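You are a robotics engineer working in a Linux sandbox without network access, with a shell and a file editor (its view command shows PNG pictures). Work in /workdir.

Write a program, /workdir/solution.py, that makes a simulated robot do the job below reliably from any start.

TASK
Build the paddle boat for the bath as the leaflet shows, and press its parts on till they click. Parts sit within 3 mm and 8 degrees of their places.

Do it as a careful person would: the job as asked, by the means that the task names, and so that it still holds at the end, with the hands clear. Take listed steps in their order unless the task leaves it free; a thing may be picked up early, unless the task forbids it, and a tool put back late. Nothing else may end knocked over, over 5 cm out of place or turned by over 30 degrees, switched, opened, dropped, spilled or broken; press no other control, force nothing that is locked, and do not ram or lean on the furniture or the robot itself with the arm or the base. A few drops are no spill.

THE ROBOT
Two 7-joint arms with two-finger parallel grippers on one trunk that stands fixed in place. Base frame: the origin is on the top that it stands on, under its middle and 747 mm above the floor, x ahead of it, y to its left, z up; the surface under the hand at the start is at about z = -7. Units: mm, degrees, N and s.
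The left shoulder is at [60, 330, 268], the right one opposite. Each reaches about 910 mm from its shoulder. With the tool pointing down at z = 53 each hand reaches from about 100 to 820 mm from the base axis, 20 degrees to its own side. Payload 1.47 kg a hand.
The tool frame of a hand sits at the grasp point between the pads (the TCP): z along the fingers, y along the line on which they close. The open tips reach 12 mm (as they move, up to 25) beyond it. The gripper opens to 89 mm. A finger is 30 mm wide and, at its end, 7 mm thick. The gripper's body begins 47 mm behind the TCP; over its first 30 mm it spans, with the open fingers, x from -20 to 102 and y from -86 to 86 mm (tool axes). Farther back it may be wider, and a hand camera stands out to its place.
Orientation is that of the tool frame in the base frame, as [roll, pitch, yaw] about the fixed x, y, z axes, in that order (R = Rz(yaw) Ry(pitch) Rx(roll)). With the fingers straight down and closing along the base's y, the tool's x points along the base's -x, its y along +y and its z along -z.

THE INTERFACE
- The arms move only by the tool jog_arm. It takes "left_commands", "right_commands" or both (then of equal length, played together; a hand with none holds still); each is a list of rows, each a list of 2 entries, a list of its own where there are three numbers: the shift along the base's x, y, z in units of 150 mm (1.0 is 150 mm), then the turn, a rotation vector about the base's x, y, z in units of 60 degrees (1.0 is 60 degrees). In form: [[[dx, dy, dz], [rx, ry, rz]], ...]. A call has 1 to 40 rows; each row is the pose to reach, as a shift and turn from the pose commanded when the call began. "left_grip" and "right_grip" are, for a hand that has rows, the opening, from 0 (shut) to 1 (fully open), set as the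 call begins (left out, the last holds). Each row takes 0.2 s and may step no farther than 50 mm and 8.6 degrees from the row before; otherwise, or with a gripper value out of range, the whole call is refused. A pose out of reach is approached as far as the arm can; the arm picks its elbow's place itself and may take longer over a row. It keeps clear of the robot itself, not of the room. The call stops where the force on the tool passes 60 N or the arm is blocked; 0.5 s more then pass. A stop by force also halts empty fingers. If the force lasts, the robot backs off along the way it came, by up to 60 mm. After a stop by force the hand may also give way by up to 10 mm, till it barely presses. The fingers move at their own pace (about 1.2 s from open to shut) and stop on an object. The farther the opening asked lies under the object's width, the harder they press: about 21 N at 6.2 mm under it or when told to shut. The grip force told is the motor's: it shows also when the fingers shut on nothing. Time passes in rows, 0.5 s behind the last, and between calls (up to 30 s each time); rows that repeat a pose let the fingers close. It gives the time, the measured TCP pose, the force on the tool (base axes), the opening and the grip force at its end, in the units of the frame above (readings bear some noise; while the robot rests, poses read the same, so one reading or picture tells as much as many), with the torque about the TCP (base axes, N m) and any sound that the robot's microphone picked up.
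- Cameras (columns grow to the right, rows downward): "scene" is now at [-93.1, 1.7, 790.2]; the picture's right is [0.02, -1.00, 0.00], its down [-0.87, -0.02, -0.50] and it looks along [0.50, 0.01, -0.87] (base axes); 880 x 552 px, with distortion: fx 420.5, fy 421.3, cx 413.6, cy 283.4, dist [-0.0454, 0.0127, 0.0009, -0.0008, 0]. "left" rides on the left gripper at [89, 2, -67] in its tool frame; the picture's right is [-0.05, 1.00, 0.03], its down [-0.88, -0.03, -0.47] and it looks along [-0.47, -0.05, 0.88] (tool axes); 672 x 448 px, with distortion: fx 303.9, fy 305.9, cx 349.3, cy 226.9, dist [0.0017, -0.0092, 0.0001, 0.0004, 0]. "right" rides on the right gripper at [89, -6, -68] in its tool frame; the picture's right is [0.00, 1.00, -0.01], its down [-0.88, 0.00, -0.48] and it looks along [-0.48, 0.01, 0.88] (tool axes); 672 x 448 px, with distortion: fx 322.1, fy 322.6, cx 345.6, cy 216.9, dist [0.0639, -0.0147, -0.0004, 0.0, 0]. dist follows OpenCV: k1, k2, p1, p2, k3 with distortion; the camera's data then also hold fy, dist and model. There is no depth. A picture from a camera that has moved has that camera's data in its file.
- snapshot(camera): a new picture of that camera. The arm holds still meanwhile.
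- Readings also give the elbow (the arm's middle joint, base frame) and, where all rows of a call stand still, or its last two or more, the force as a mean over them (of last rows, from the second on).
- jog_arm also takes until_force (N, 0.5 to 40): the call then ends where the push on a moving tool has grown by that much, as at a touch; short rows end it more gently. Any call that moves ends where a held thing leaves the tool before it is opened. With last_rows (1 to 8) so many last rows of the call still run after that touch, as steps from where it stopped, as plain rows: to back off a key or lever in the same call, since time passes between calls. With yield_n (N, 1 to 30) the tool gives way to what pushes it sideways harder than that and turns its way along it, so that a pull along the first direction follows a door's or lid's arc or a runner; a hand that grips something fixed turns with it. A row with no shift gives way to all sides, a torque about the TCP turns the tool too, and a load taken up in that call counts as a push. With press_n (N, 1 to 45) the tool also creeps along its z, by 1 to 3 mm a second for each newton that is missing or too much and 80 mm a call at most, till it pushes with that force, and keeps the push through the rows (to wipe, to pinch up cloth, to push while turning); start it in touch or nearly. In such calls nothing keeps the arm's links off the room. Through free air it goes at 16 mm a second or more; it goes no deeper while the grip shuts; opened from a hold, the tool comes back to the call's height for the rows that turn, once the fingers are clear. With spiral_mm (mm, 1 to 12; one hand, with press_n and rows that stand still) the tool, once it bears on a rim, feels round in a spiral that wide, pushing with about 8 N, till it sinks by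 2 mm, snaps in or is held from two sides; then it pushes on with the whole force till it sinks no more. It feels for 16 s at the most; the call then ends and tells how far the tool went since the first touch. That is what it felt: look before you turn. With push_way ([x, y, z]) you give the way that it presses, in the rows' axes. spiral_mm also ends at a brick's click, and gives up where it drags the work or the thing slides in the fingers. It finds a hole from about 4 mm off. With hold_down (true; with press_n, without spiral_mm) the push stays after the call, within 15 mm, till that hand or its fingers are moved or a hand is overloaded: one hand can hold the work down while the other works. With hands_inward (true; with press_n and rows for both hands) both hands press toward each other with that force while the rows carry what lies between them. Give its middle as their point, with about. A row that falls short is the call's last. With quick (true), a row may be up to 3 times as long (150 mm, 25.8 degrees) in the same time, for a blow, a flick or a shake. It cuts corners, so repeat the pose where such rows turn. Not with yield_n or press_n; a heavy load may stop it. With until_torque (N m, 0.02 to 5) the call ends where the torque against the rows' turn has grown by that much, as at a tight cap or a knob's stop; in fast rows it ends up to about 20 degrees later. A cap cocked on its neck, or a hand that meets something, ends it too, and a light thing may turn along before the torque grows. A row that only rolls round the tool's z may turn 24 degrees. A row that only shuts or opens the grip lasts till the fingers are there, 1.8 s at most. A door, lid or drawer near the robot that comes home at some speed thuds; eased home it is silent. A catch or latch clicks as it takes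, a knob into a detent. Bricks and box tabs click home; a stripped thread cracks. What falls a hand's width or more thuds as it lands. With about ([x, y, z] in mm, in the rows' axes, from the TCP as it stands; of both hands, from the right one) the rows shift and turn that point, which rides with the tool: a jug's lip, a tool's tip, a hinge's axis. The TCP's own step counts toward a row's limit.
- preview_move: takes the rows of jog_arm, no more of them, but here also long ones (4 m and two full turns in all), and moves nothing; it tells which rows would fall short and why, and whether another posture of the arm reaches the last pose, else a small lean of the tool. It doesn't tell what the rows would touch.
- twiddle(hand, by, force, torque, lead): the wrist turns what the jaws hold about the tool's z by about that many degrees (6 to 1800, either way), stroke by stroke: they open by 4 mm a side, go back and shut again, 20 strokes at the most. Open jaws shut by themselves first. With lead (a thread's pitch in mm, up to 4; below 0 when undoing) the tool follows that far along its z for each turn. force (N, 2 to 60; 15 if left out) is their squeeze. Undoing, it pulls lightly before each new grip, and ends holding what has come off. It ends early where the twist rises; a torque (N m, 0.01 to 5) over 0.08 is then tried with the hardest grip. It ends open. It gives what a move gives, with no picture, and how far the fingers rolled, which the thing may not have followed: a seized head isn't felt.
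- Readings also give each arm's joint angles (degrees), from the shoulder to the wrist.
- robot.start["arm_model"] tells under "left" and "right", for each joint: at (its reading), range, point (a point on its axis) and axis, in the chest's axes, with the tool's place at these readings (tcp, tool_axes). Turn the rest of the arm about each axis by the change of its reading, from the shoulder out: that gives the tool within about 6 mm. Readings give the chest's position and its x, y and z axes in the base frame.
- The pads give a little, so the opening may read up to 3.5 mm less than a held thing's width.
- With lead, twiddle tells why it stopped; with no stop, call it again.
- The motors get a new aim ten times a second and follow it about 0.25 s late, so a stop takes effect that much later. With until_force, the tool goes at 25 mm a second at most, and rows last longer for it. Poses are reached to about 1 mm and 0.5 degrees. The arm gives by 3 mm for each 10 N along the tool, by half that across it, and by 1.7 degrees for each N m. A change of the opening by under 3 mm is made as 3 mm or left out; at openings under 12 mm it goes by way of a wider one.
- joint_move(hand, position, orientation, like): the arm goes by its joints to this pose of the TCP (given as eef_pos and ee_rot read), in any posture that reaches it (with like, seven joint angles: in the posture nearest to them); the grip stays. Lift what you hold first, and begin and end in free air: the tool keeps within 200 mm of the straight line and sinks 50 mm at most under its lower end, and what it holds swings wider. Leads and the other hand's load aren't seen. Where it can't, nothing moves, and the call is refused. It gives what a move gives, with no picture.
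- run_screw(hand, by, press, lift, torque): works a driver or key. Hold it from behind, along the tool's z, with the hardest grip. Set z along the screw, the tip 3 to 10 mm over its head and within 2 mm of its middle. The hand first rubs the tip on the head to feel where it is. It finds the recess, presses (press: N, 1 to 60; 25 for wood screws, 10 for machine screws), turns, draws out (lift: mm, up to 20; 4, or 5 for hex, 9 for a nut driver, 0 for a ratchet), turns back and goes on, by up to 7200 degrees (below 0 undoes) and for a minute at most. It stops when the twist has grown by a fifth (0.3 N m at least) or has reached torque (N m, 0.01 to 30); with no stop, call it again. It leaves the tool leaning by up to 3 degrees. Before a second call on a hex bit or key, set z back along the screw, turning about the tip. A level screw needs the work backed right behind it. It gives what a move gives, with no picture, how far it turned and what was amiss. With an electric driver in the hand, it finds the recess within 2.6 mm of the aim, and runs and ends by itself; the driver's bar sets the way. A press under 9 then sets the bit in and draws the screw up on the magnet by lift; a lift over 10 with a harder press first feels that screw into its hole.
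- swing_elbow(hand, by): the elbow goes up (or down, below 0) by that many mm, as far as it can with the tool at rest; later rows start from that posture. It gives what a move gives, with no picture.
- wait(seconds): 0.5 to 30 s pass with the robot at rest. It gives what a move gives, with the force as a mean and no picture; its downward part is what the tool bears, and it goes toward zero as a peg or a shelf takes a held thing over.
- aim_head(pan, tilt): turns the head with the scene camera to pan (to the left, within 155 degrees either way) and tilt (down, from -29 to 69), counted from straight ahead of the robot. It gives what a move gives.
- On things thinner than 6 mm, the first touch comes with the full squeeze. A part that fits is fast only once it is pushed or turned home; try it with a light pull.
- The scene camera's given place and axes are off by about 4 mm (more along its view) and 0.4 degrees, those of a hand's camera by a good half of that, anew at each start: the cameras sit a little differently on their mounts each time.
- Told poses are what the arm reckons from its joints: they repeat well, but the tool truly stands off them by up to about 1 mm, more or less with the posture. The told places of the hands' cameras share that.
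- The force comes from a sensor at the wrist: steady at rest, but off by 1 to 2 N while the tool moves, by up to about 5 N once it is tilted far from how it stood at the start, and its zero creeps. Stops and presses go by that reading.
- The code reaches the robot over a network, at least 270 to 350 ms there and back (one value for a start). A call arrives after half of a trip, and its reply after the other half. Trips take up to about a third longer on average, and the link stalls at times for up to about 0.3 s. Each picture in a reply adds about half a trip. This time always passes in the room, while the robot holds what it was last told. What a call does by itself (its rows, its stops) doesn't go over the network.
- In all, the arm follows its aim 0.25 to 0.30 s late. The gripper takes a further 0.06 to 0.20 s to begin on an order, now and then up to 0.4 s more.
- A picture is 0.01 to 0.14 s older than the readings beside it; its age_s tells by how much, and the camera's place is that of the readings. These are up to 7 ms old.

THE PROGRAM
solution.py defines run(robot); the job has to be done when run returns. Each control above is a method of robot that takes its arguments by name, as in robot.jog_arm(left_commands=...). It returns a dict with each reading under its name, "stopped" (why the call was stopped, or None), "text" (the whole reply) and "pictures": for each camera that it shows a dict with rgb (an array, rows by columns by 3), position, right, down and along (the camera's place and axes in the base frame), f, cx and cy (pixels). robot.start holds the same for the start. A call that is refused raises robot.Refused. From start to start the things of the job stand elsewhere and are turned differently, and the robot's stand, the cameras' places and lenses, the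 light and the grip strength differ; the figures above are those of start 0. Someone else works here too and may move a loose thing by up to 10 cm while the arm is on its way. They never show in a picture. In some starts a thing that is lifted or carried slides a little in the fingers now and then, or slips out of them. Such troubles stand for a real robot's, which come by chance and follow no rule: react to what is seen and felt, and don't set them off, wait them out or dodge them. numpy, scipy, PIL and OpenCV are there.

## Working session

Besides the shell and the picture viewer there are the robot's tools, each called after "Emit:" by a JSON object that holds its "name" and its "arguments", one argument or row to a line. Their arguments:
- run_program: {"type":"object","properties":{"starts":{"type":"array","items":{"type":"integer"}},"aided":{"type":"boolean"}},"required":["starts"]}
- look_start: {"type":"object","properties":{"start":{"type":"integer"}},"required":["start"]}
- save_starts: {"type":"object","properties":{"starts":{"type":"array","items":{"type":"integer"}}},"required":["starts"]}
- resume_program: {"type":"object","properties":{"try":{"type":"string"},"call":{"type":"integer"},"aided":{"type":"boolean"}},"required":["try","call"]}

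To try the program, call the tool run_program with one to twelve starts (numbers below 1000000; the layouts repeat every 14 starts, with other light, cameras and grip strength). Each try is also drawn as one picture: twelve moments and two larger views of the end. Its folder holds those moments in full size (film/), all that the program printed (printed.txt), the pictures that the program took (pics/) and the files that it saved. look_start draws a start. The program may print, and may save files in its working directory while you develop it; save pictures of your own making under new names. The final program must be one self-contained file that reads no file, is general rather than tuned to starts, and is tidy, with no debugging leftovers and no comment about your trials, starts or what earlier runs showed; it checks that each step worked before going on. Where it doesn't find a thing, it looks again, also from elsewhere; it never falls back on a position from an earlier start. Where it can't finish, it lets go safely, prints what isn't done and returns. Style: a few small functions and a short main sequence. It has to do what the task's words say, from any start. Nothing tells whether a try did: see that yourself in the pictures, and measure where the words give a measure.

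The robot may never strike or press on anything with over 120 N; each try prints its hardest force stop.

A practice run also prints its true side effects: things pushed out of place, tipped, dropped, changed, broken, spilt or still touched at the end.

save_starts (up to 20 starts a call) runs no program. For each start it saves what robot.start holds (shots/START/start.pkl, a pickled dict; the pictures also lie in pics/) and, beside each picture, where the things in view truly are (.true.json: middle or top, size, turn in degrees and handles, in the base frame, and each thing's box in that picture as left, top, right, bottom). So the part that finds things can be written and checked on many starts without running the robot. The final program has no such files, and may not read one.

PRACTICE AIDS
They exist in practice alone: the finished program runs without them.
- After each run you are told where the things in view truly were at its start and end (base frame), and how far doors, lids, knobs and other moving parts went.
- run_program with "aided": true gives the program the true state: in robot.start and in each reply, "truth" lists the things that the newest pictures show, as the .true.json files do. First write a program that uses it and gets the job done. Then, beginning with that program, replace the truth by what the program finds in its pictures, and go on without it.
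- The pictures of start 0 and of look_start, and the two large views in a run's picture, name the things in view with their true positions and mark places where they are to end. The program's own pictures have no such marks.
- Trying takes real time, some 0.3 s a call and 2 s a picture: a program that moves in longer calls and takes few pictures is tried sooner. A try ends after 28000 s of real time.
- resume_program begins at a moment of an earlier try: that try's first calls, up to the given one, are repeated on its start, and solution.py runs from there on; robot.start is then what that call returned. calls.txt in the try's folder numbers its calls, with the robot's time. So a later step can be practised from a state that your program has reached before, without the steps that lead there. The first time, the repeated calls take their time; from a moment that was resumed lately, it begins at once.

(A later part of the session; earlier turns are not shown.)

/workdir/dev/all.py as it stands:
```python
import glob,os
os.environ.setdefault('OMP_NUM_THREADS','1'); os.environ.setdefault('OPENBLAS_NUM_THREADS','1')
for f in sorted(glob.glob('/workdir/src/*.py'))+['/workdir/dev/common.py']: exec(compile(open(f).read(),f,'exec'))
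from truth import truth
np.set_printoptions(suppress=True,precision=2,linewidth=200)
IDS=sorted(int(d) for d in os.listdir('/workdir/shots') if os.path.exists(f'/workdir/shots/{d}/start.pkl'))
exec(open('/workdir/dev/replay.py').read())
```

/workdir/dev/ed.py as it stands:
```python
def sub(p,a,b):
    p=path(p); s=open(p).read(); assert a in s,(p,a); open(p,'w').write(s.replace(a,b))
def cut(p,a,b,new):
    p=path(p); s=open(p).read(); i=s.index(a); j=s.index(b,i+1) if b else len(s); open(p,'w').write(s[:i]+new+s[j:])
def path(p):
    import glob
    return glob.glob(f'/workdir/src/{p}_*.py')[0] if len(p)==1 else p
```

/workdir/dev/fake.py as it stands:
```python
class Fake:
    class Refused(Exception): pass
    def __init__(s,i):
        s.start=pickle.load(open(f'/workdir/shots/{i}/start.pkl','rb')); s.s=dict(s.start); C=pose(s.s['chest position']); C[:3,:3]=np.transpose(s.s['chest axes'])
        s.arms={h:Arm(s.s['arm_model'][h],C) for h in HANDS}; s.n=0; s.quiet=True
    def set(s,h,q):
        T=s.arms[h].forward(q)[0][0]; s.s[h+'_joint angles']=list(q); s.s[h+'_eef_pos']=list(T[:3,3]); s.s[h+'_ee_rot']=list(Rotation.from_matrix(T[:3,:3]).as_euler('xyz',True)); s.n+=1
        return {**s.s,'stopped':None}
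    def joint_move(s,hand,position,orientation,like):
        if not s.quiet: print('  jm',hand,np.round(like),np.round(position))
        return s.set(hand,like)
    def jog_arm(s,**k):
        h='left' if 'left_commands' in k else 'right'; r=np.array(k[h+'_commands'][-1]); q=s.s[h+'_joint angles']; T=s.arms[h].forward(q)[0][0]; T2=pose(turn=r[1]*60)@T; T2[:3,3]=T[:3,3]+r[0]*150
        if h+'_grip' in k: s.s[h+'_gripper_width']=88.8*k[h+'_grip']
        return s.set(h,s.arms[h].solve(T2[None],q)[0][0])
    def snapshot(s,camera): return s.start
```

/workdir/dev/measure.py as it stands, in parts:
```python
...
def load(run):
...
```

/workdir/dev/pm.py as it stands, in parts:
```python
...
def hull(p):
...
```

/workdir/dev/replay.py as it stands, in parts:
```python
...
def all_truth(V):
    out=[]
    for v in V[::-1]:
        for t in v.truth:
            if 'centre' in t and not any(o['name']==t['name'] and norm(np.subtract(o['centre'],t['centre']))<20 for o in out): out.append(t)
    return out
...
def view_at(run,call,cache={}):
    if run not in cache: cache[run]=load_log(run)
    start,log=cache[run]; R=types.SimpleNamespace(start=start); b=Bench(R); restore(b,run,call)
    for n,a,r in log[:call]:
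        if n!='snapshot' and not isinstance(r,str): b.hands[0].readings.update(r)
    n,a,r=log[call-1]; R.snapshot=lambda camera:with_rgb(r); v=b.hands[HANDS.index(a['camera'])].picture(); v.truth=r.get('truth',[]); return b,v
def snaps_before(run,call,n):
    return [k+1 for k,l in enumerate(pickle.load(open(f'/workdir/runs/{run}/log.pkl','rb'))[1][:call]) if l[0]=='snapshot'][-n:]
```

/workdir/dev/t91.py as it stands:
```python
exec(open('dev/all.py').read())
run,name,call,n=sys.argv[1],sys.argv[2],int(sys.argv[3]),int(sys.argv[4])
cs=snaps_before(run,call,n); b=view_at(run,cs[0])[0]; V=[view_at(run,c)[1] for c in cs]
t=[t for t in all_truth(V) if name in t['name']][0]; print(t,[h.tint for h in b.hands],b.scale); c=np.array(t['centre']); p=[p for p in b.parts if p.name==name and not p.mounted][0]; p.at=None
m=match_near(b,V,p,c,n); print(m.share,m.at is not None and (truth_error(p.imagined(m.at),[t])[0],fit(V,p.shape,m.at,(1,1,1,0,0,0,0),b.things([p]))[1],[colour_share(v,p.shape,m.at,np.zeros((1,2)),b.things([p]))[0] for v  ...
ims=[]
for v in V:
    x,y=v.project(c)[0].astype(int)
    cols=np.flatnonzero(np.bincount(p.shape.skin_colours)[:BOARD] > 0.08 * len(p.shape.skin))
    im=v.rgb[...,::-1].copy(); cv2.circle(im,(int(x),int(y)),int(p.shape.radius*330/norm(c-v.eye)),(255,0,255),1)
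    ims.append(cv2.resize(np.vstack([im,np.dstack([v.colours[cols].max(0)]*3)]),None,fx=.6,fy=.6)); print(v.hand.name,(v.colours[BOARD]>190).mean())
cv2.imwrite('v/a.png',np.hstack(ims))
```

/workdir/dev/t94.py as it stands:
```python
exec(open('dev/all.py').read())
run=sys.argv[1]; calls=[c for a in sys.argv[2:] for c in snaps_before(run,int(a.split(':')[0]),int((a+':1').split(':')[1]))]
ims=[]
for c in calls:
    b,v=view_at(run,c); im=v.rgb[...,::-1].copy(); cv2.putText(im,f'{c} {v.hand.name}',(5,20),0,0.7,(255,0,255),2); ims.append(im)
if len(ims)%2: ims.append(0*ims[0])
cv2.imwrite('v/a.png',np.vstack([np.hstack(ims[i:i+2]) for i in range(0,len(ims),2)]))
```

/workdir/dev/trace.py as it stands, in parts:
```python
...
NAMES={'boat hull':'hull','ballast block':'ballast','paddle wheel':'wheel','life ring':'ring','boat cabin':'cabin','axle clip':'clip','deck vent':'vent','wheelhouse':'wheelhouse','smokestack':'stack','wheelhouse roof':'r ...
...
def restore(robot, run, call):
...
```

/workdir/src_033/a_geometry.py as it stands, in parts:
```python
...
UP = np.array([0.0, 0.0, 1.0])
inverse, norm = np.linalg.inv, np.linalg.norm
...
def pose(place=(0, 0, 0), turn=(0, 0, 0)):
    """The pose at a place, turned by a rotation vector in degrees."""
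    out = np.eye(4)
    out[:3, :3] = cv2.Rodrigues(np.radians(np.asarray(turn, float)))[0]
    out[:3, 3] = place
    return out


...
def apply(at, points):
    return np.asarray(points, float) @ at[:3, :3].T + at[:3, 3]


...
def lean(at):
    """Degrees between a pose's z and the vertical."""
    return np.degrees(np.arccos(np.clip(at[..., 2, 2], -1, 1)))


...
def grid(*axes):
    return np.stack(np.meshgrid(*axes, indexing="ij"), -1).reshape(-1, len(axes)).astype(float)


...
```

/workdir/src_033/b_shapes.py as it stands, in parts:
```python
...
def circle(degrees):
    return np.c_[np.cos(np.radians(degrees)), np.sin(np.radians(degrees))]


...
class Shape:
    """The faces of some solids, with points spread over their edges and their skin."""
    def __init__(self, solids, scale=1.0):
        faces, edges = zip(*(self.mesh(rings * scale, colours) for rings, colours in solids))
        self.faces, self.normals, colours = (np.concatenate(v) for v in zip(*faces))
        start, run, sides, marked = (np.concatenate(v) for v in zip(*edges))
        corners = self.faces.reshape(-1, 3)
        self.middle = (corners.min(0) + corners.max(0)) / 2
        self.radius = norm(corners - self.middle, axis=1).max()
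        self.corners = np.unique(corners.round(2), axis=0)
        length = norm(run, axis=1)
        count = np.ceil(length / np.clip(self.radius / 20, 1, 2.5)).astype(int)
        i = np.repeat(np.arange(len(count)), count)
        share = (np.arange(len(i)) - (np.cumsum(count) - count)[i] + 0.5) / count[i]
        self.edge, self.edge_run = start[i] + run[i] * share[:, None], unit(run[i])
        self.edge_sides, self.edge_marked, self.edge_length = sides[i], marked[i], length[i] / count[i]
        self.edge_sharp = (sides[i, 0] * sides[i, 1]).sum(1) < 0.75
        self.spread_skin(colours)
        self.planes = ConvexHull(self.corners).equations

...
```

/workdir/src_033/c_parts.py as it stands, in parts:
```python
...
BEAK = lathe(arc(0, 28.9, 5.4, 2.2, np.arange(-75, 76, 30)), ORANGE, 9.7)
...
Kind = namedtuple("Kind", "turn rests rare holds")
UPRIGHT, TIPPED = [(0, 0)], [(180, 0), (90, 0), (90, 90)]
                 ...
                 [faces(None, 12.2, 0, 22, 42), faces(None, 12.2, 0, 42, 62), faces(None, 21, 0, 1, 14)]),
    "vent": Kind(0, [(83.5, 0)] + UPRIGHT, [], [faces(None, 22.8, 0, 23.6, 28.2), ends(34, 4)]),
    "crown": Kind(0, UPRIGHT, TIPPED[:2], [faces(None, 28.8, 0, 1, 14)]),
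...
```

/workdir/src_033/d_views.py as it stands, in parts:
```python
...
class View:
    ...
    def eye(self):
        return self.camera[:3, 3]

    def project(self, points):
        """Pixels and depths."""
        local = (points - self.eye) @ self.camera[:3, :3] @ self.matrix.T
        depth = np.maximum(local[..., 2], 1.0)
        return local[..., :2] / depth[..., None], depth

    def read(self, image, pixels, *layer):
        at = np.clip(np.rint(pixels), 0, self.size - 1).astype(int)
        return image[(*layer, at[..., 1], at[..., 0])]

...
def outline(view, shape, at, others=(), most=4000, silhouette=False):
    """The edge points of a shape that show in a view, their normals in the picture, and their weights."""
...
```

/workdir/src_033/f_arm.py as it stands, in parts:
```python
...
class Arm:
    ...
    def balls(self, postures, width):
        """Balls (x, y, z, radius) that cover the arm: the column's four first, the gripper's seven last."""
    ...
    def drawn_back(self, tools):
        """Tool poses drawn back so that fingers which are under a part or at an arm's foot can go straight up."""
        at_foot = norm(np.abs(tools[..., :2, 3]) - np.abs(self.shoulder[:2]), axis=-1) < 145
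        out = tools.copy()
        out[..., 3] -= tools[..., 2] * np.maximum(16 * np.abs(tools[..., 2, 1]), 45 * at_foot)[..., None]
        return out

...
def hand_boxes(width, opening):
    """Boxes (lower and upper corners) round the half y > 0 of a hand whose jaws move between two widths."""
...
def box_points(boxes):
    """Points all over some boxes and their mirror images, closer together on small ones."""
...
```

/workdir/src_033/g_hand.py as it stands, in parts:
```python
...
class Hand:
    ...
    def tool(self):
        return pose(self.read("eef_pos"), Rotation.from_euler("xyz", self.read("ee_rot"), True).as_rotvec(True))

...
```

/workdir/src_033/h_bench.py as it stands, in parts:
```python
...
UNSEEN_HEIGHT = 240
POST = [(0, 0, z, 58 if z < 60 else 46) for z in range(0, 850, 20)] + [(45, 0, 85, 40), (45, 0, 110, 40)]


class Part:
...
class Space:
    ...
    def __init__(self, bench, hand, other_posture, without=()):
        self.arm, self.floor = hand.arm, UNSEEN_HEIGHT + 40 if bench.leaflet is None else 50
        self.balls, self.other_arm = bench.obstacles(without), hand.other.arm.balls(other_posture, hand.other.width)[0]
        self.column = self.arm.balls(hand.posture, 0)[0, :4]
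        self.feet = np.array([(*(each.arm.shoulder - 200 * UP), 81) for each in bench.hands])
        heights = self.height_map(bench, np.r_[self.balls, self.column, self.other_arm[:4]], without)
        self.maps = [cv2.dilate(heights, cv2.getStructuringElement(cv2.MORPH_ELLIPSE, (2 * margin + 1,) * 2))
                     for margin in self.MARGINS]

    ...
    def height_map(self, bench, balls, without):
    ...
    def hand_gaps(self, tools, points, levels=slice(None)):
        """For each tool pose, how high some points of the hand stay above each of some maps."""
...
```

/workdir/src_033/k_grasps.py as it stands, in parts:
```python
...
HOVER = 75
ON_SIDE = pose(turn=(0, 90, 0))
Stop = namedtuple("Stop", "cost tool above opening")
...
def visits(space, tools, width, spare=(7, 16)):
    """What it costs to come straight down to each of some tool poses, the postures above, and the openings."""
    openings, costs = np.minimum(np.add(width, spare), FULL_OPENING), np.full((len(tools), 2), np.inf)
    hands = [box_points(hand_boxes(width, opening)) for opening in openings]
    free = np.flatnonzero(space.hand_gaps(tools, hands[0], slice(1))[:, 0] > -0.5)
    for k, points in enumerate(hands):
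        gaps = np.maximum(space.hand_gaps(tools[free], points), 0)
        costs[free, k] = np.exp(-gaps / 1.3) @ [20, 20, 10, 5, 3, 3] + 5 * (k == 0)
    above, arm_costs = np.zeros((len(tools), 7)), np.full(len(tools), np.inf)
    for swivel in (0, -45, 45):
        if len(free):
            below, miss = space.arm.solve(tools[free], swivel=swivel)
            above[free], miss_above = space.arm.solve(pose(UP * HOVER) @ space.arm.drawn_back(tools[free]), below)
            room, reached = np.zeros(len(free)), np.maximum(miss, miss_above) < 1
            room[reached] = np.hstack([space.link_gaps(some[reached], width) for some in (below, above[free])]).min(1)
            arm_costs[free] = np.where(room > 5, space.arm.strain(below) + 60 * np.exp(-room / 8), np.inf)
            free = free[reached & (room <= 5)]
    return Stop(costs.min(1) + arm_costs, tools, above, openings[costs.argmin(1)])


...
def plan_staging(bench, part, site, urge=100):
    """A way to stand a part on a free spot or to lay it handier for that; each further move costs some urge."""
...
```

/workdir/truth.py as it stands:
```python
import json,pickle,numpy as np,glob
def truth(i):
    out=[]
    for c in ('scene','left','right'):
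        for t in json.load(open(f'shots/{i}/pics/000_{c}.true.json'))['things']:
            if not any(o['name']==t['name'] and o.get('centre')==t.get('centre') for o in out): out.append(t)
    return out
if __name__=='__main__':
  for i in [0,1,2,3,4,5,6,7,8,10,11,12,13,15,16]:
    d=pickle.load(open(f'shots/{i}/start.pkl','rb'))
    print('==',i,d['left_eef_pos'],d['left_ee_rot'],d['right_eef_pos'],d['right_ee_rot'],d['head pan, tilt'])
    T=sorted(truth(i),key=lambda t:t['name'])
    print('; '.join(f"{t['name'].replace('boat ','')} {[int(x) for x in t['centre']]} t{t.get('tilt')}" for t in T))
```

View /workdir/v/b.png

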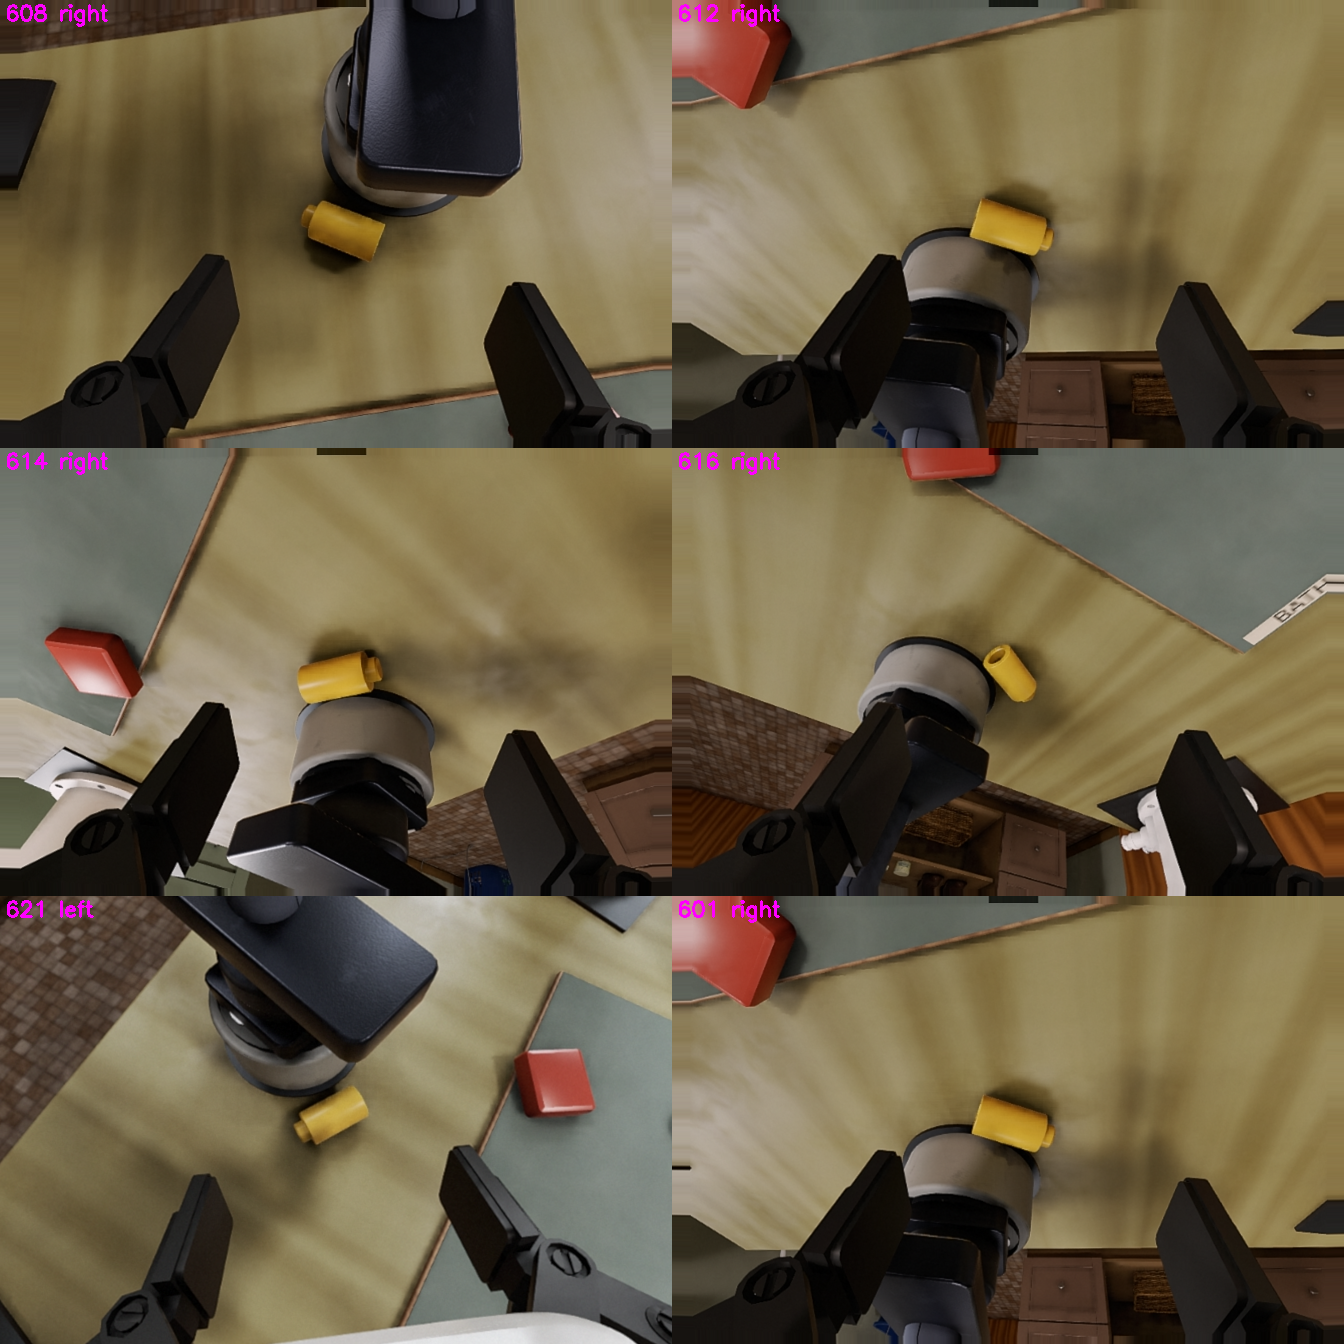

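View /workdir/v/a.png

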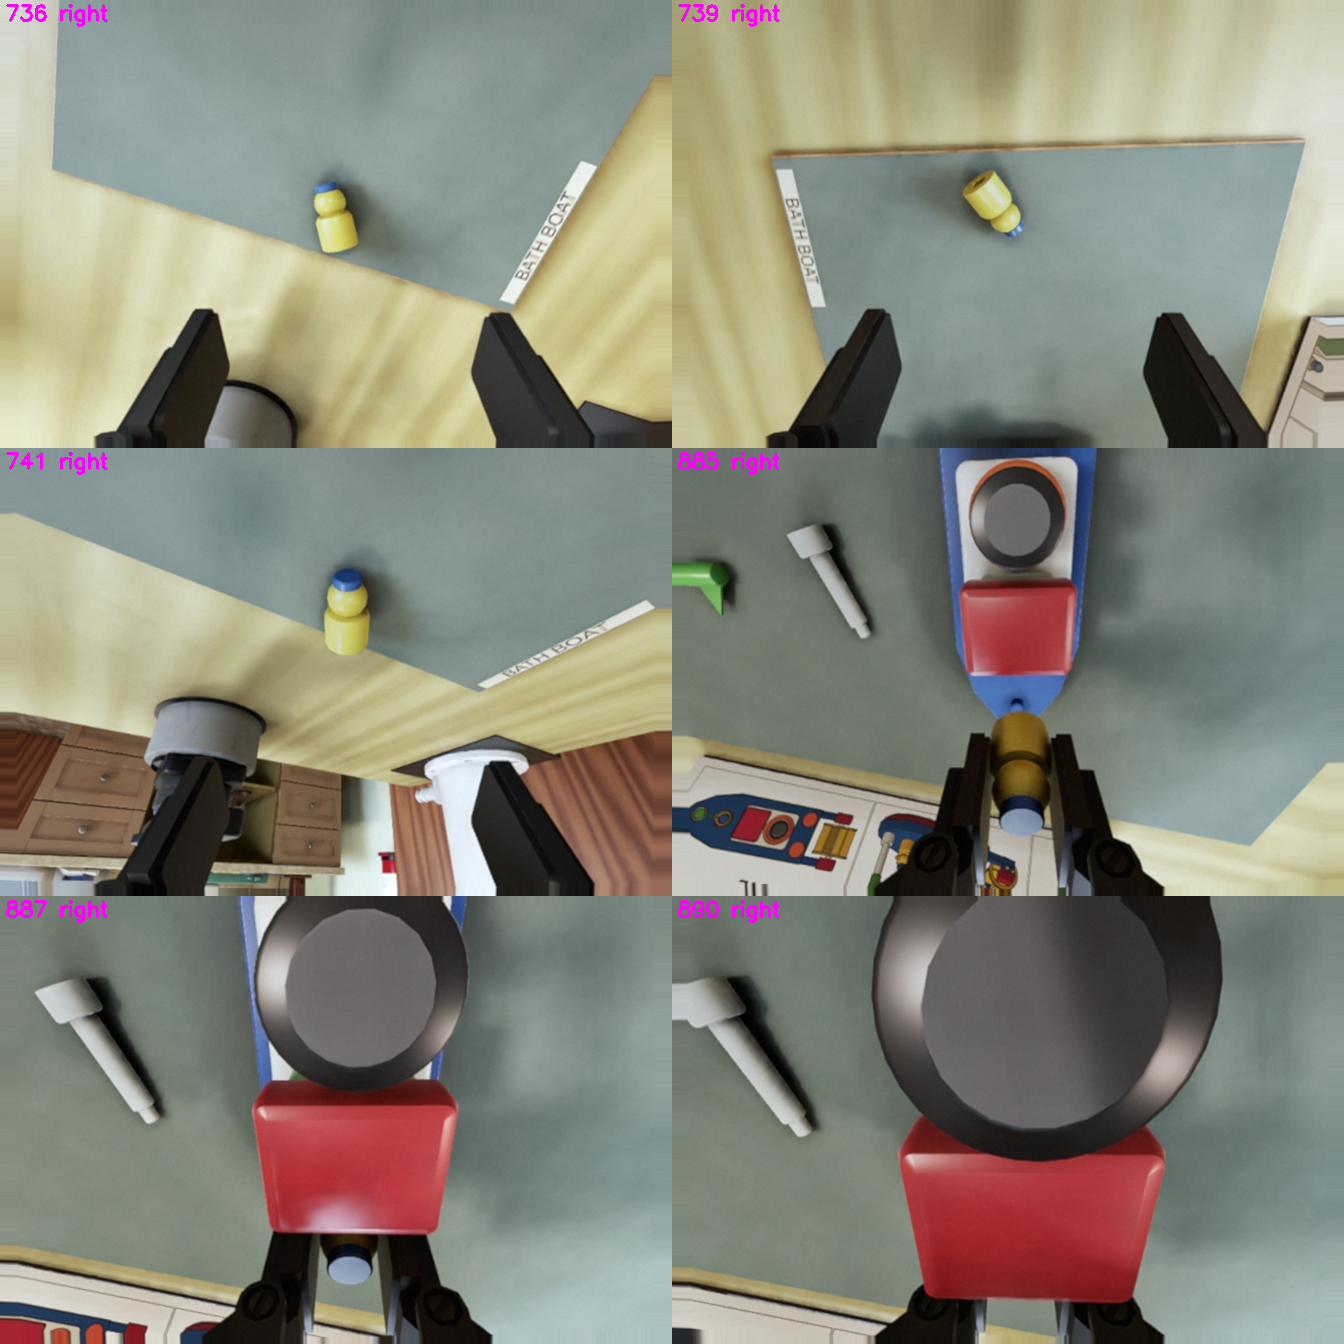

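```bash
cd /workdir && cat > dev/t95.py <<'E'
exec(open('dev/all.py').read())
import collections
S={}
for i in IDS: S[i]=[t for t in truth(i) if 'centre' in t]
for d in sorted(glob.glob('runs/*/log.pkl')):
    run=d.split('/')[1]; i=int(run.split('start')[1])
    if os.path.exists(f'runs/{run}/resumed.pkl'): continue
    log=pickle.load(open(d,'rb'))[1][:66]
    V=[types.SimpleNamespace(truth=r.get('truth',[])) for n,a,r in log if n=='snapshot']
    T=all_truth(V)
    if len(T)>len(S.get(i,[])): S[i]=T
pickle.dump(S,open('dev/alltruth.pkl','wb'))
C=collections.defaultdict(collections.Counter)
for i,T in S.items():
    for t in T:
        if t['name'] in NAMES:
            n=NAMES[t['name']]; C[n][int(round(t.get('tilt',-1)/4)*4)]+=1; c=np.array(t['centre'])
            dp=norm(c[:2]); ds=norm(np.abs(c[:2])-[60,330])
            if dp<150 or ds<125: print(i,'L',i%14,n,c,t['yaw'],t['tilt'],f'post {dp:.0f} shoulder {ds:.0f}')
print(len(S))
for n in C: print(n,sorted(C[n].items()))
E
python3 dev/t95.py | sort -k3,3n -k4,4; python3 dev/t94.py 033_start63 821:6
```

```text
92
0 L 0 wheelhouse [87. 63. 10.] -175.0 0 post 107 shoulder 268
2002 L 0 wheelhouse [87. 63. 10.] -175.0 0 post 107 shoulder 268
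2016 L 0 wheelhouse [87. 63. 10.] -175.0 0 post 107 shoulder 268
2030 L 0 wheelhouse [87. 63. 10.] -175.0 0 post 107 shoulder 268
28 L 0 wheelhouse [87. 63. 10.] -175.0 0 post 107 shoulder 268
42 L 0 wheelhouse [87. 63. 10.] -175.0 0 post 107 shoulder 268
56 L 0 wheelhouse [87. 63. 10.] -175.0 0 post 107 shoulder 268
84 L 0 wheelhouse [87. 63. 10.] -175.0 0 post 107 shoulder 268
98 L 0 wheelhouse [87. 63. 10.] -175.0 0 post 107 shoulder 268
123456 L 4 wheelhouse [  70. -131.    9.] -160.0 0 post 149 shoulder 199
18 L 4 wheelhouse [  70. -131.    9.] -160.0 0 post 149 shoulder 199
2006 L 4 wheelhouse [  70. -131.    9.] -160.0 0 post 149 shoulder 199
2020 L 4 wheelhouse [  70. -131.    9.] -160.0 0 post 149 shoulder 199
2034 L 4 wheelhouse [  70. -131.    9.] -160.0 0 post 149 shoulder 199
32 L 4 wheelhouse [  70. -131.    9.] -160.0 0 post 149 shoulder 199
4 L 4 wheelhouse [  70. -131.    9.] -160.0 0 post 149 shoulder 199
46 L 4 wheelhouse [  70. -131.    9.] -160.0 0 post 149 shoulder 199
60 L 4 wheelhouse [  70. -131.    9.] -160.0 0 post 149 shoulder 199
47 L 5 vent [ 85. 208.   9.] -151.0 84 post 225 shoulder 125
5 L 5 vent [ 95. 213.   9.] 154.0 84 post 233 shoulder 122
vent [(68, 9), (72, 10), (80, 4), (84, 155), (104, 4), (108, 1), (156, 1)]
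1005 L 11 clip [166. 343.  14.] 53.0 0 post 381 shoulder 107
11 L 11 clip [166. 343.  14.] 53.0 0 post 381 shoulder 107
25 L 11 clip [166. 343.  14.] 53.0 0 post 381 shoulder 107
39 L 11 clip [166. 343.  14.] 53.0 0 post 381 shoulder 107
53 L 11 clip [166. 343.  14.] 53.0 0 post 381 shoulder 107
67 L 11 clip [166. 343.  14.] 53.0 0 post 381 shoulder 107
2014 L 12 stack [ 93. -42.  10.] 163.0 90 post 102 shoulder 290
2028 L 12 stack [106. -55.  10.] -12.0 90 post 119 shoulder 279
2042 L 12 stack [ 94. -48.  10.] 168.0 90 post 106 shoulder 284
2056 L 12 stack [ 95. -48.  10.] 163.0 90 post 106 shoulder 284
2070 L 12 stack [115. -57.  10.] -12.0 90 post 128 shoulder 278
26 L 12 stack [ 93. -51.  10.] 163.0 90 post 106 shoulder 281
40 L 12 stack [100. -55.  10.] -20.0 90 post 114 shoulder 278
54 L 12 stack [ 89. -40.  10.] 161.0 90 post 98 shoulder 291
68 L 12 stack [ 69. -35.  10.] 162.0 90 post 77 shoulder 295
13 L 13 clip [136. 399.   0.] -83.0 0 post 422 shoulder 103
27 L 13 clip [135. 399.   0.] -83.0 0 post 421 shoulder 102
55 L 13 clip [136. 399.   0.] -83.0 0 post 422 shoulder 103
69 L 13 clip [135. 399.   0.] -83.0 0 post 421 shoulder 102
83 L 13 clip [136. 399.   0.] -83.0 0 post 422 shoulder 103
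roof [(0, 77), (8, 14)]
wheel [(0, 78), (8, 5), (60, 1), (112, 1), (160, 2), (172, 1), (176, 2), (180, 2)]
mast [(96, 80), (100, 5), (104, 7)]
duck [(96, 83), (100, 9)]
wheelhouse [(0, 84), (8, 2), (12, 2), (16, 3)]
ballast [(0, 89)]
stack [(88, 91)]
cabin [(0, 92)]
crown [(0, 92)]
flag [(88, 92)]
ring [(0, 92)]
hull [(0, 93)]
clip [(0, 178), (20, 5), (24, 1)]
```

View /workdir/v/a.png

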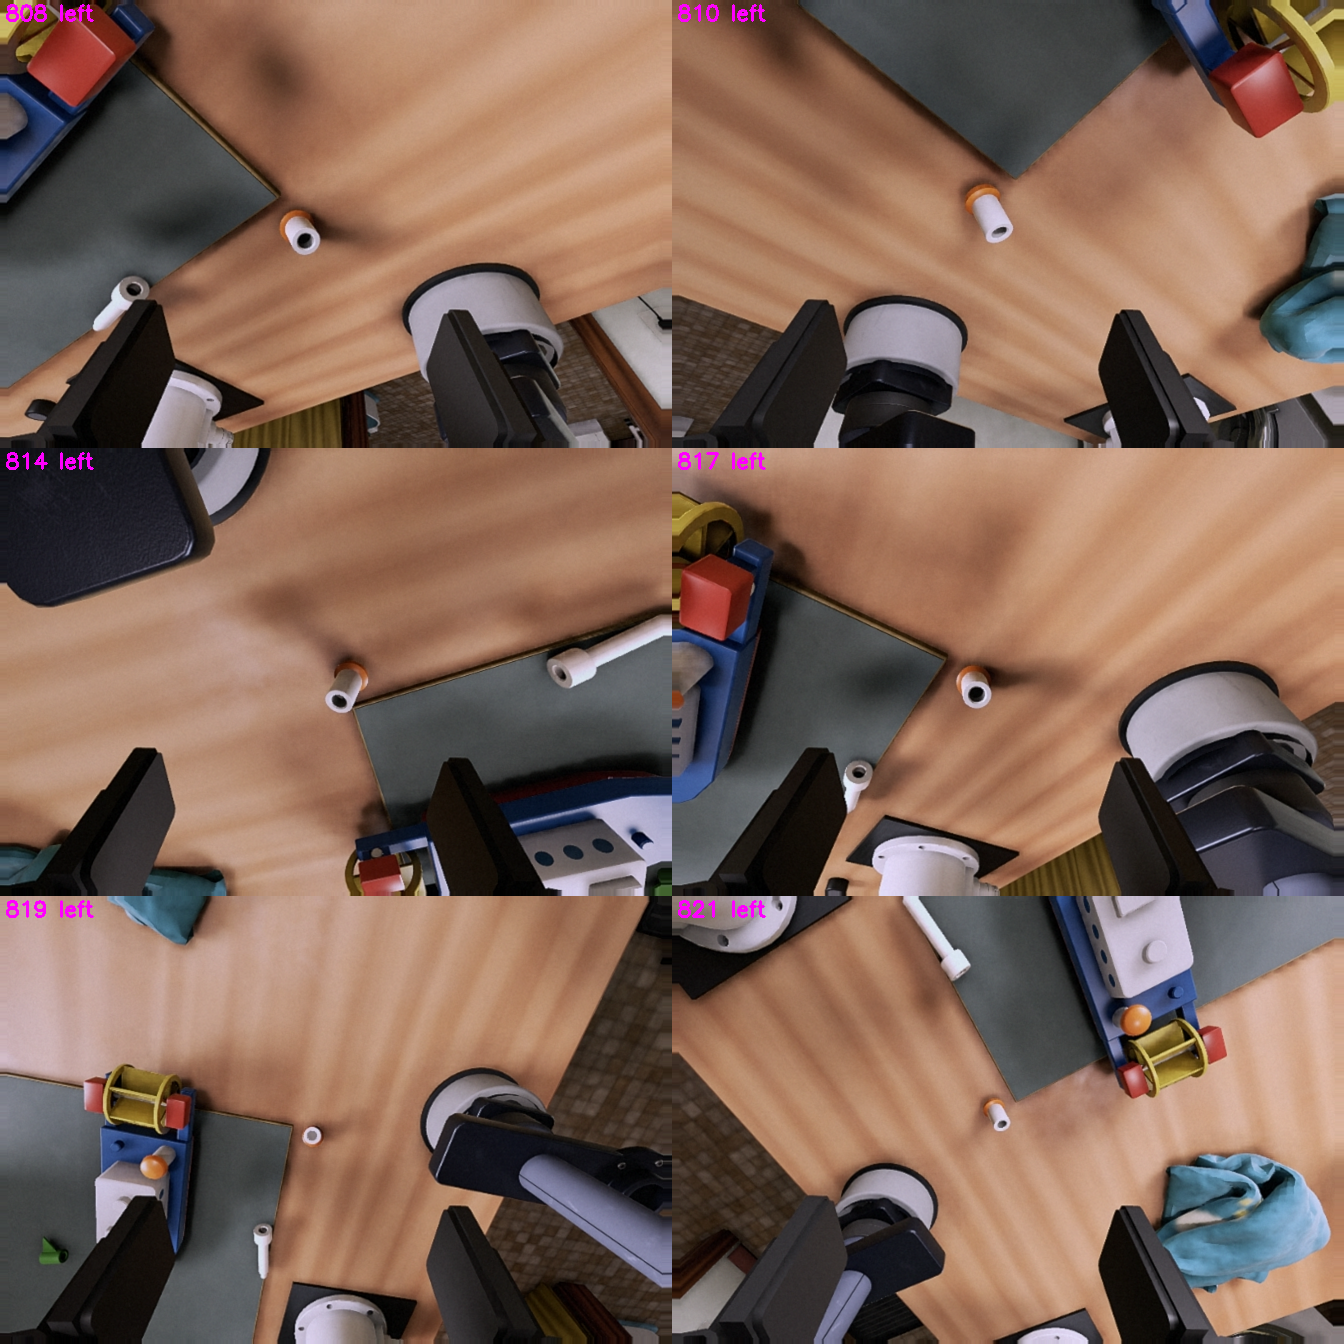

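```bash
cd /workdir && python3 - <<'E'
exec(open('dev/ed.py').read())
sub('c','''Kind(0, [(83.5, 0)] + UPRIGHT, [], [faces''','''Kind(0, [(83.5, 0)] + UPRIGHT, [(158, 0), (180, 0)], [faces''')
sub('b','''        self.corners = np.unique(corners.round(2), axis=0)
''','''        firm = np.concatenate([solid[0].reshape(-1, 3) for solid in solids if solid is not BEAK])
        self.corners = np.unique((firm * scale).round(2), axis=0)
''')
sub('k','''    above, arm_costs = np.zeros''','''    costs[free] += 40 * (space.hand_gaps(tools[free], LINE_OF_SIGHT, slice(1)) < 0)
    above, arm_costs = np.zeros''')
sub('k','''ON_SIDE = pose''','''LINE_OF_SIGHT = np.linspace((89, 0, -67), (15, 0, -5), 15)
ON_SIDE = pose''')
E
grep -n "corners" src/*.py | grep -v "b_shapes"; cat dev/t24.py; python3 dev/t91.py 033_start63 vent 810 2
cat > dev/t96.py <<'E'
exec(open('dev/all.py').read())
run='033_start68'; ims=[]
box=eval(sys.argv[1]); base=eval(sys.argv[2])
for run,c in [('033_start68',608),('033_start68',614),('033_start68',616),('033_start68',621),('033_start63',819),('033_start63',821)]:
    b,v=view_at(run,c); im=v.rgb[...,::-1].copy(); pan=b.hands[0].readings['head pan, tilt'][0]; print(pan,v.eye,b.board[2,3])
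    for sh in (Shape([box]),Shape([base])):
        pts,n,w=outline(v,sh,np.eye(4))
        for p in v.project(pts)[0]: cv2.circle(im,(int(p[0]),int(p[1])),1,(255,0,255),-1)
    ims.append(im)
cv2.imwrite('v/a.png',np.vstack([np.hstack(ims[i:i+2]) for i in range(0,len(ims),2)]))
E
python3 dev/t96.py "block(150,60,[(0,85),(0,120)],BLACK,6,10)" "lathe([(55,-3),(55,3),(50,3),(50,45)],GREY)"
```

```text
src/c_parts.py:30:    corners = np.array([(-6, 4.3), (-6, 22.6), (-30.5, 13.9)])
src/c_parts.py:31:    return moved(loft(corners, 0 * corners, [(0, -0.8), (0, 0.8)], GREEN), turn=(90, 0, 0))
src/e_finding.py:106:    corners, middle = apply(turned, shape.corners), apply(turned, shape.middle)
src/e_finding.py:107:    return pose(place - np.array([*middle[:2], corners[:, 2].min()])) @ turned
src/f_arm.py:100:    """Boxes (lower and upper corners) round the half y > 0 of a hand whose jaws move between two widths."""
src/f_arm.py:112:def box_corners(boxes):
src/f_arm.py:113:    """The corners of some boxes and of their mirror images."""
src/f_arm.py:114:    corners = boxes[:, :1] + grid([0, 1], [0, 1], [0, 1]) * (boxes[:, 1:] - boxes[:, :1])
src/f_arm.py:115:    return np.r_[corners, corners * [1, -1, 1]]
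src/g_hand.py:75:        view.fingers = apply(view.tool, box_corners(own[:3]))
src/g_hand.py:76:        view.robot = [*view.fingers, *apply(self.other.tool, box_corners(other)),
src/h_bench.py:93:        corners = apply(at, shape.corners)
src/h_bench.py:94:        rise = min(((self.ground(corners, margin) - corners[:, 2]).max() for margin in (-20, -6, 0, 8)), key=abs)
src/h_bench.py:152:            corners = apply(bench.board, (BOARD_SIZE / 2 + 3) * [(1, 1, 0), (1, -1, 0), (-1, -1, 0), (-1, 1, 0)])
src/h_bench.py:154:            cv2.fillConvexPoly(heights, np.c_[self.cells(*corners.T[:2])[::-1]], bench.board[2, 3])
src/j_survey.py:142:    for part in sorted(bench.parts, key=lambda part: -np.prod(np.ptp(part.shape.corners, axis=0))):
src/k_grasps.py:80:    corners = np.insert(box_corners(hand_boxes(width, width)).reshape(-1, 3), 3, 1, 1)
src/k_grasps.py:81:    lowest = np.array([(goal[2] @ grips @ corners.T).min(1) for goal in goals]).T
src/l_skills.py:63:    view.cover([*view.robot, apply(view.tool @ inverse(hand.grasp), part.shape.corners)])
exec(open('/workdir/dev/all.py').read()); exec(open('dev/fake.py').read())
def load_bench(i):
    b=Bench(Fake(i)); s,b.board,b.leaflet,ats=pickle.load(open(f'v/bench_{i}.pkl','rb')); b.move_boat(ats[0]@np.diag([s,s,s,1]))
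    for p,a in zip(b.parts,ats): p.at=a
    for h in b.hands: h.swing(PARKED)
    return b
def do(b,p,plan,tag,t0):
    if plan.cost==np.inf: return f'{p.name} {tag} NONE'
    s=f"{p.name[:6]}{tag} {plan.hand.name[0]}{plan.cost:.0f}({plan.pick.cost:.0f},{plan.place.cost:.0f}) {lean(-plan.pick.tool):.0f}/{lean(-plan.place.tool):.0f}"+(f" {time.time()-t0:.0f}s" if time.time()-t0>8 else '')
    try:
        h=plan.hand; park(b,h.other); travel(b,h,plan.pick.above); h.jog(opening=plan.width); h.held,h.grasp=p,inverse(p.at)@plan.pick.tool; p.at=None; travel(b,h,plan.place.above)
    except Failed as e: s+=' ROUTE!'+str(bool(h.held)); sp=Space(b,h,h.other.posture); print(h.posture,sp.leeway(np.linspace(np.r_[60,plan.pick.above[1:]],plan.pick.above,12),h.width),plan.pick.above,plan.pick.tool[:3,3]); h.swing(plan.place.above)
    h.held=None; p.at=b.grounded(p.shape,plan.goal) if tag else plan.goal; h.jog(opening=88.8)
    return s
if __name__=='__main__':
  for i in map(int,sys.argv[1:]):
    b=load_bench(i); t0=T0=time.time(); site=choose_site(b); out=[f'== {i} site {site[:2,3].round()} {np.degrees(np.arctan2(site[1,0],site[0,0])):.0f} {time.time()-t0:.0f}s']
    zone=apply(site,grid(range(-140,141,20),range(-60,61,20),[0]))
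    for p in b.loose():
        if crowding(b,p,site)>0: t0=time.time(); out.append(do(b,p,plan_staging(b,p,site),'~',t0))
    t0=time.time(); out.append(do(b,b.hull,best_plan(b,b.hull,[site]),'',t0)); b.hull.at=site
    for p in b.parts[1:]:
        hands=b.hands if p.name!='clip' else [b.hands[int(site[1,0]>0)]]
        for k in range(4):
            t0=time.time(); A=k>1; plan=plan_fitting(b,p,25 if A else 6) if A or lean(p.at)<50 else NO_PLAN
            if plan.cost>30:
                st=plan_staging(b,p,site,85+150*k)
                if plan.cost>=st.cost+25+50*k:
                    out.append(do(b,p,st,'~'+(f'[{plan.cost:.0f}]' if plan.cost<1e9 else ''),t0))
                    if st.cost==np.inf: break
                    continue
            out.append(do(b,p,plan,'',t0)); break
        p.at=b.seat(p); p.mounted=True
    print('; '.join(out),round(time.time()-T0),flush=True)
{'name': 'deck vent', 'centre': [162.0, 49.0, 13.0], 'size': [22.0, 22.0, 33.0], 'yaw': -172.0, 'tilt': 155, 'foot_top_z': [-8.0, 33.0]} [array([0.96, 1.  , 1.03]), array([0.95, 1.  , 0.91])] 0.9645129827277896
0.7102507458208531 (array([ 0.11, -0.28, -0.41]), np.float64(0.7286470919819551), [np.float64(0.8825708061002179), np.float64(0.863097033685269)])
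left 0.13436370642006804
left 0.11863905718537415
-4.1 [119.09 -24.24 201.91] 4.021315701106438
-4.1 [ 165.77 -132.78  154.51] 4.021315701106438
-4.1 [214.77  66.39 198.8 ] 4.021315701106438
-4.1 [ 98.35 -68.55 204.26] 4.021315701106438
35.6 [189.69 -83.93 318.46] 3.176544405853786
35.6 [205.48 152.54 317.86] 3.176544405853786
```

View /workdir/v/a.png

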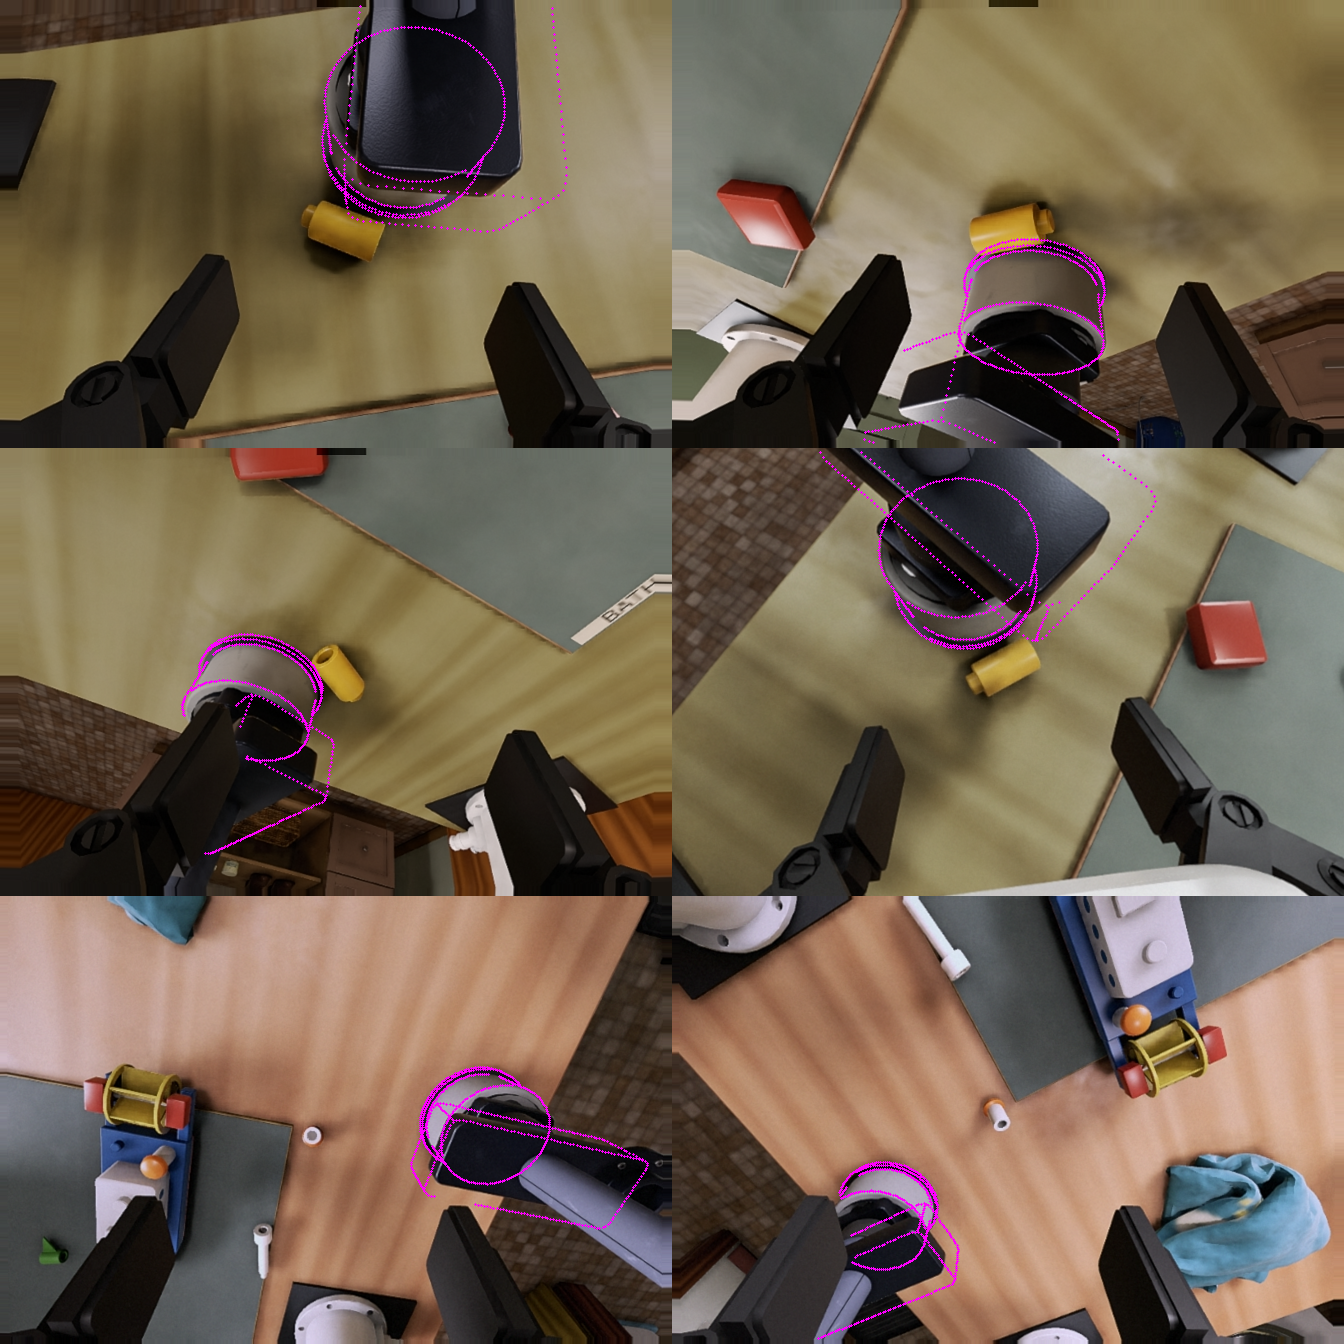

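```bash
cd /workdir && cat dev/fake.py; cat > dev/t97.py <<'E'
# plan for a named part at its checkpoint: RUN:name ...
exec(open('dev/all.py').read())
def bench_at(run,name):
    S=pickle.load(open(f'runs/{run}/states.pkl','rb'))
    L=[l.split() for l in open(f'runs/{run}/trace.txt') if 'CHECKPOINT' in l]
    call=next((int(l[0]) for l in L if l[-1]==name),max(S))
    b=view_at(run,snaps_before(run,call,1)[0])[0]; restore(b,run,call); return b
def bracket_gap(plan):
    arm=plan.hand.arm; t=plan.pick.tool; d=arm.drawn_back(t); pts=box_points(hand_boxes(plan.width,plan.pick.opening))
    P=np.concatenate([apply(t,pts)+s for s in np.r_[np.linspace([0,0,0],d[:3,3]-t[:3,3],5),d[:3,3]-t[:3,3]+np.outer(np.linspace(0,75,10),UP)]])
    return norm(np.maximum(np.abs(P-[0,0,108])-[76,26,15],0),axis=1).min()
if __name__=='__main__':
  for a in sys.argv[1:]:
    run,name,*shift=a.split(':'); b=bench_at(run,name); t0=time.time()
    p=min([p for p in b.parts if p.name==name and not p.mounted and p.at is not None],key=lambda p:norm(p.middle))
    if shift: p.at=pose(eval(shift[0]))@p.at
    plan=plan_staging(b,p,b.hull.at,85)
    print(a,p.middle,'NONE' if plan.cost==np.inf else f'{plan.hand.name} {plan.cost:.0f} ({plan.pick.cost:.0f}) lean {lean(-plan.pick.tool):.0f} w{plan.width:.0f} tcp {plan.pick.tool[:3,3]} z {plan.pick.tool[:3,2]} goal L{lean(plan.goal):.0f} gap {bracket_gap(plan):.0f}',f'{time.time()-t0:.0f}s',flush=True)
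E
A="029_start84:wheelhouse 032_start54:stack 027_start40:stack 029_start60:wheelhouse 033_start68:stack 033_start68:stack:-8,3,0 033_start68:stack:8,-3,0"
python3 dev/t97.py $A
python3 - <<'E'
exec(open('dev/ed.py').read())
sub('h',''' for z in range(0, 850, 20)] + [(45, 0, 85, 40), (45, 0, 110, 40)]
''',''' for z in range(0, 850, 20)]
BRACKET = grid([35, 60], [-11, 11], [108], [22])
''')
sub('h','''        self.column = self.arm.balls(hand.posture, 0)[0, :4]
        self.feet = np.array([(*(each.arm.shoulder - 200 * UP), 81) for each in bench.hands])
        heights = self.height_map(bench, np.r_[self.balls, self.column, self.other_arm[:4]], without)
''','''        self.column = np.r_[self.arm.balls(hand.posture, 0)[0, :4], BRACKET]
        self.feet = np.r_[[(*(each.arm.shoulder - 200 * UP), 81) for each in bench.hands], BRACKET]
        heights = self.height_map(bench, np.r_[self.balls, self.column[:4], self.other_arm[:4]], without)
''')
sub('f','''so that fingers which are under a part or at an arm's foot can go straight up."""
        at_foot = norm(np.abs(tools[..., :2, 3]) - np.abs(self.shoulder[:2]), axis=-1) < 145
''','''so that fingers which are under a part or at the robot's feet can go straight up."""
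        place = np.abs(tools[..., :2, 3])
        at_foot = (norm(place - np.abs(self.shoulder[:2]), axis=-1) < 145) | (norm(place, axis=-1) < 105)
''')
E
python3 dev/t97.py $A
```

```text
class Fake:
    class Refused(Exception): pass
    def __init__(s,i):
        s.start=pickle.load(open(f'/workdir/shots/{i}/start.pkl','rb')); s.s=dict(s.start); C=pose(s.s['chest position']); C[:3,:3]=np.transpose(s.s['chest axes'])
        s.arms={h:Arm(s.s['arm_model'][h],C) for h in HANDS}; s.n=0; s.quiet=True
    def set(s,h,q):
        T=s.arms[h].forward(q)[0][0]; s.s[h+'_joint angles']=list(q); s.s[h+'_eef_pos']=list(T[:3,3]); s.s[h+'_ee_rot']=list(Rotation.from_matrix(T[:3,:3]).as_euler('xyz',True)); s.n+=1
        return {**s.s,'stopped':None}
    def joint_move(s,hand,position,orientation,like):
        if not s.quiet: print('  jm',hand,np.round(like),np.round(position))
        return s.set(hand,like)
    def jog_arm(s,**k):
        h='left' if 'left_commands' in k else 'right'; r=np.array(k[h+'_commands'][-1]); q=s.s[h+'_joint angles']; T=s.arms[h].forward(q)[0][0]; T2=pose(turn=r[1]*60)@T; T2[:3,3]=T[:3,3]+r[0]*150
        if h+'_grip' in k: s.s[h+'_gripper_width']=88.8*k[h+'_grip']
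        return s.set(h,s.arms[h].solve(T2[None],q)[0][0])
    def snapshot(s,camera): return s.startTraceback (most recent call last):
  File "/workdir/dev/t97.py", line 14, in <module>
    run,name,*shift=a.split(':'); b=bench_at(run,name); t0=time.time()
                                    ~~~~~~~~^^^^^^^^^^
  File "/workdir/dev/t97.py", line 4, in bench_at
    S=pickle.load(open(f'runs/{run}/states.pkl','rb'))
                  ~~~~^^^^^^^^^^^^^^^^^^^^^^^^^^^^^^^
FileNotFoundError: [Errno 2] No such file or directory: 'runs/029_start84/states.pkl'
Traceback (most recent call last):
  File "/workdir/dev/t97.py", line 14, in <module>
    run,name,*shift=a.split(':'); b=bench_at(run,name); t0=time.time()
                                    ~~~~~~~~^^^^^^^^^^
  File "/workdir/dev/t97.py", line 4, in bench_at
    S=pickle.load(open(f'runs/{run}/states.pkl','rb'))
                  ~~~~^^^^^^^^^^^^^^^^^^^^^^^^^^^^^^^
FileNotFoundError: [Errno 2] No such file or directory: 'runs/029_start84/states.pkl'
```

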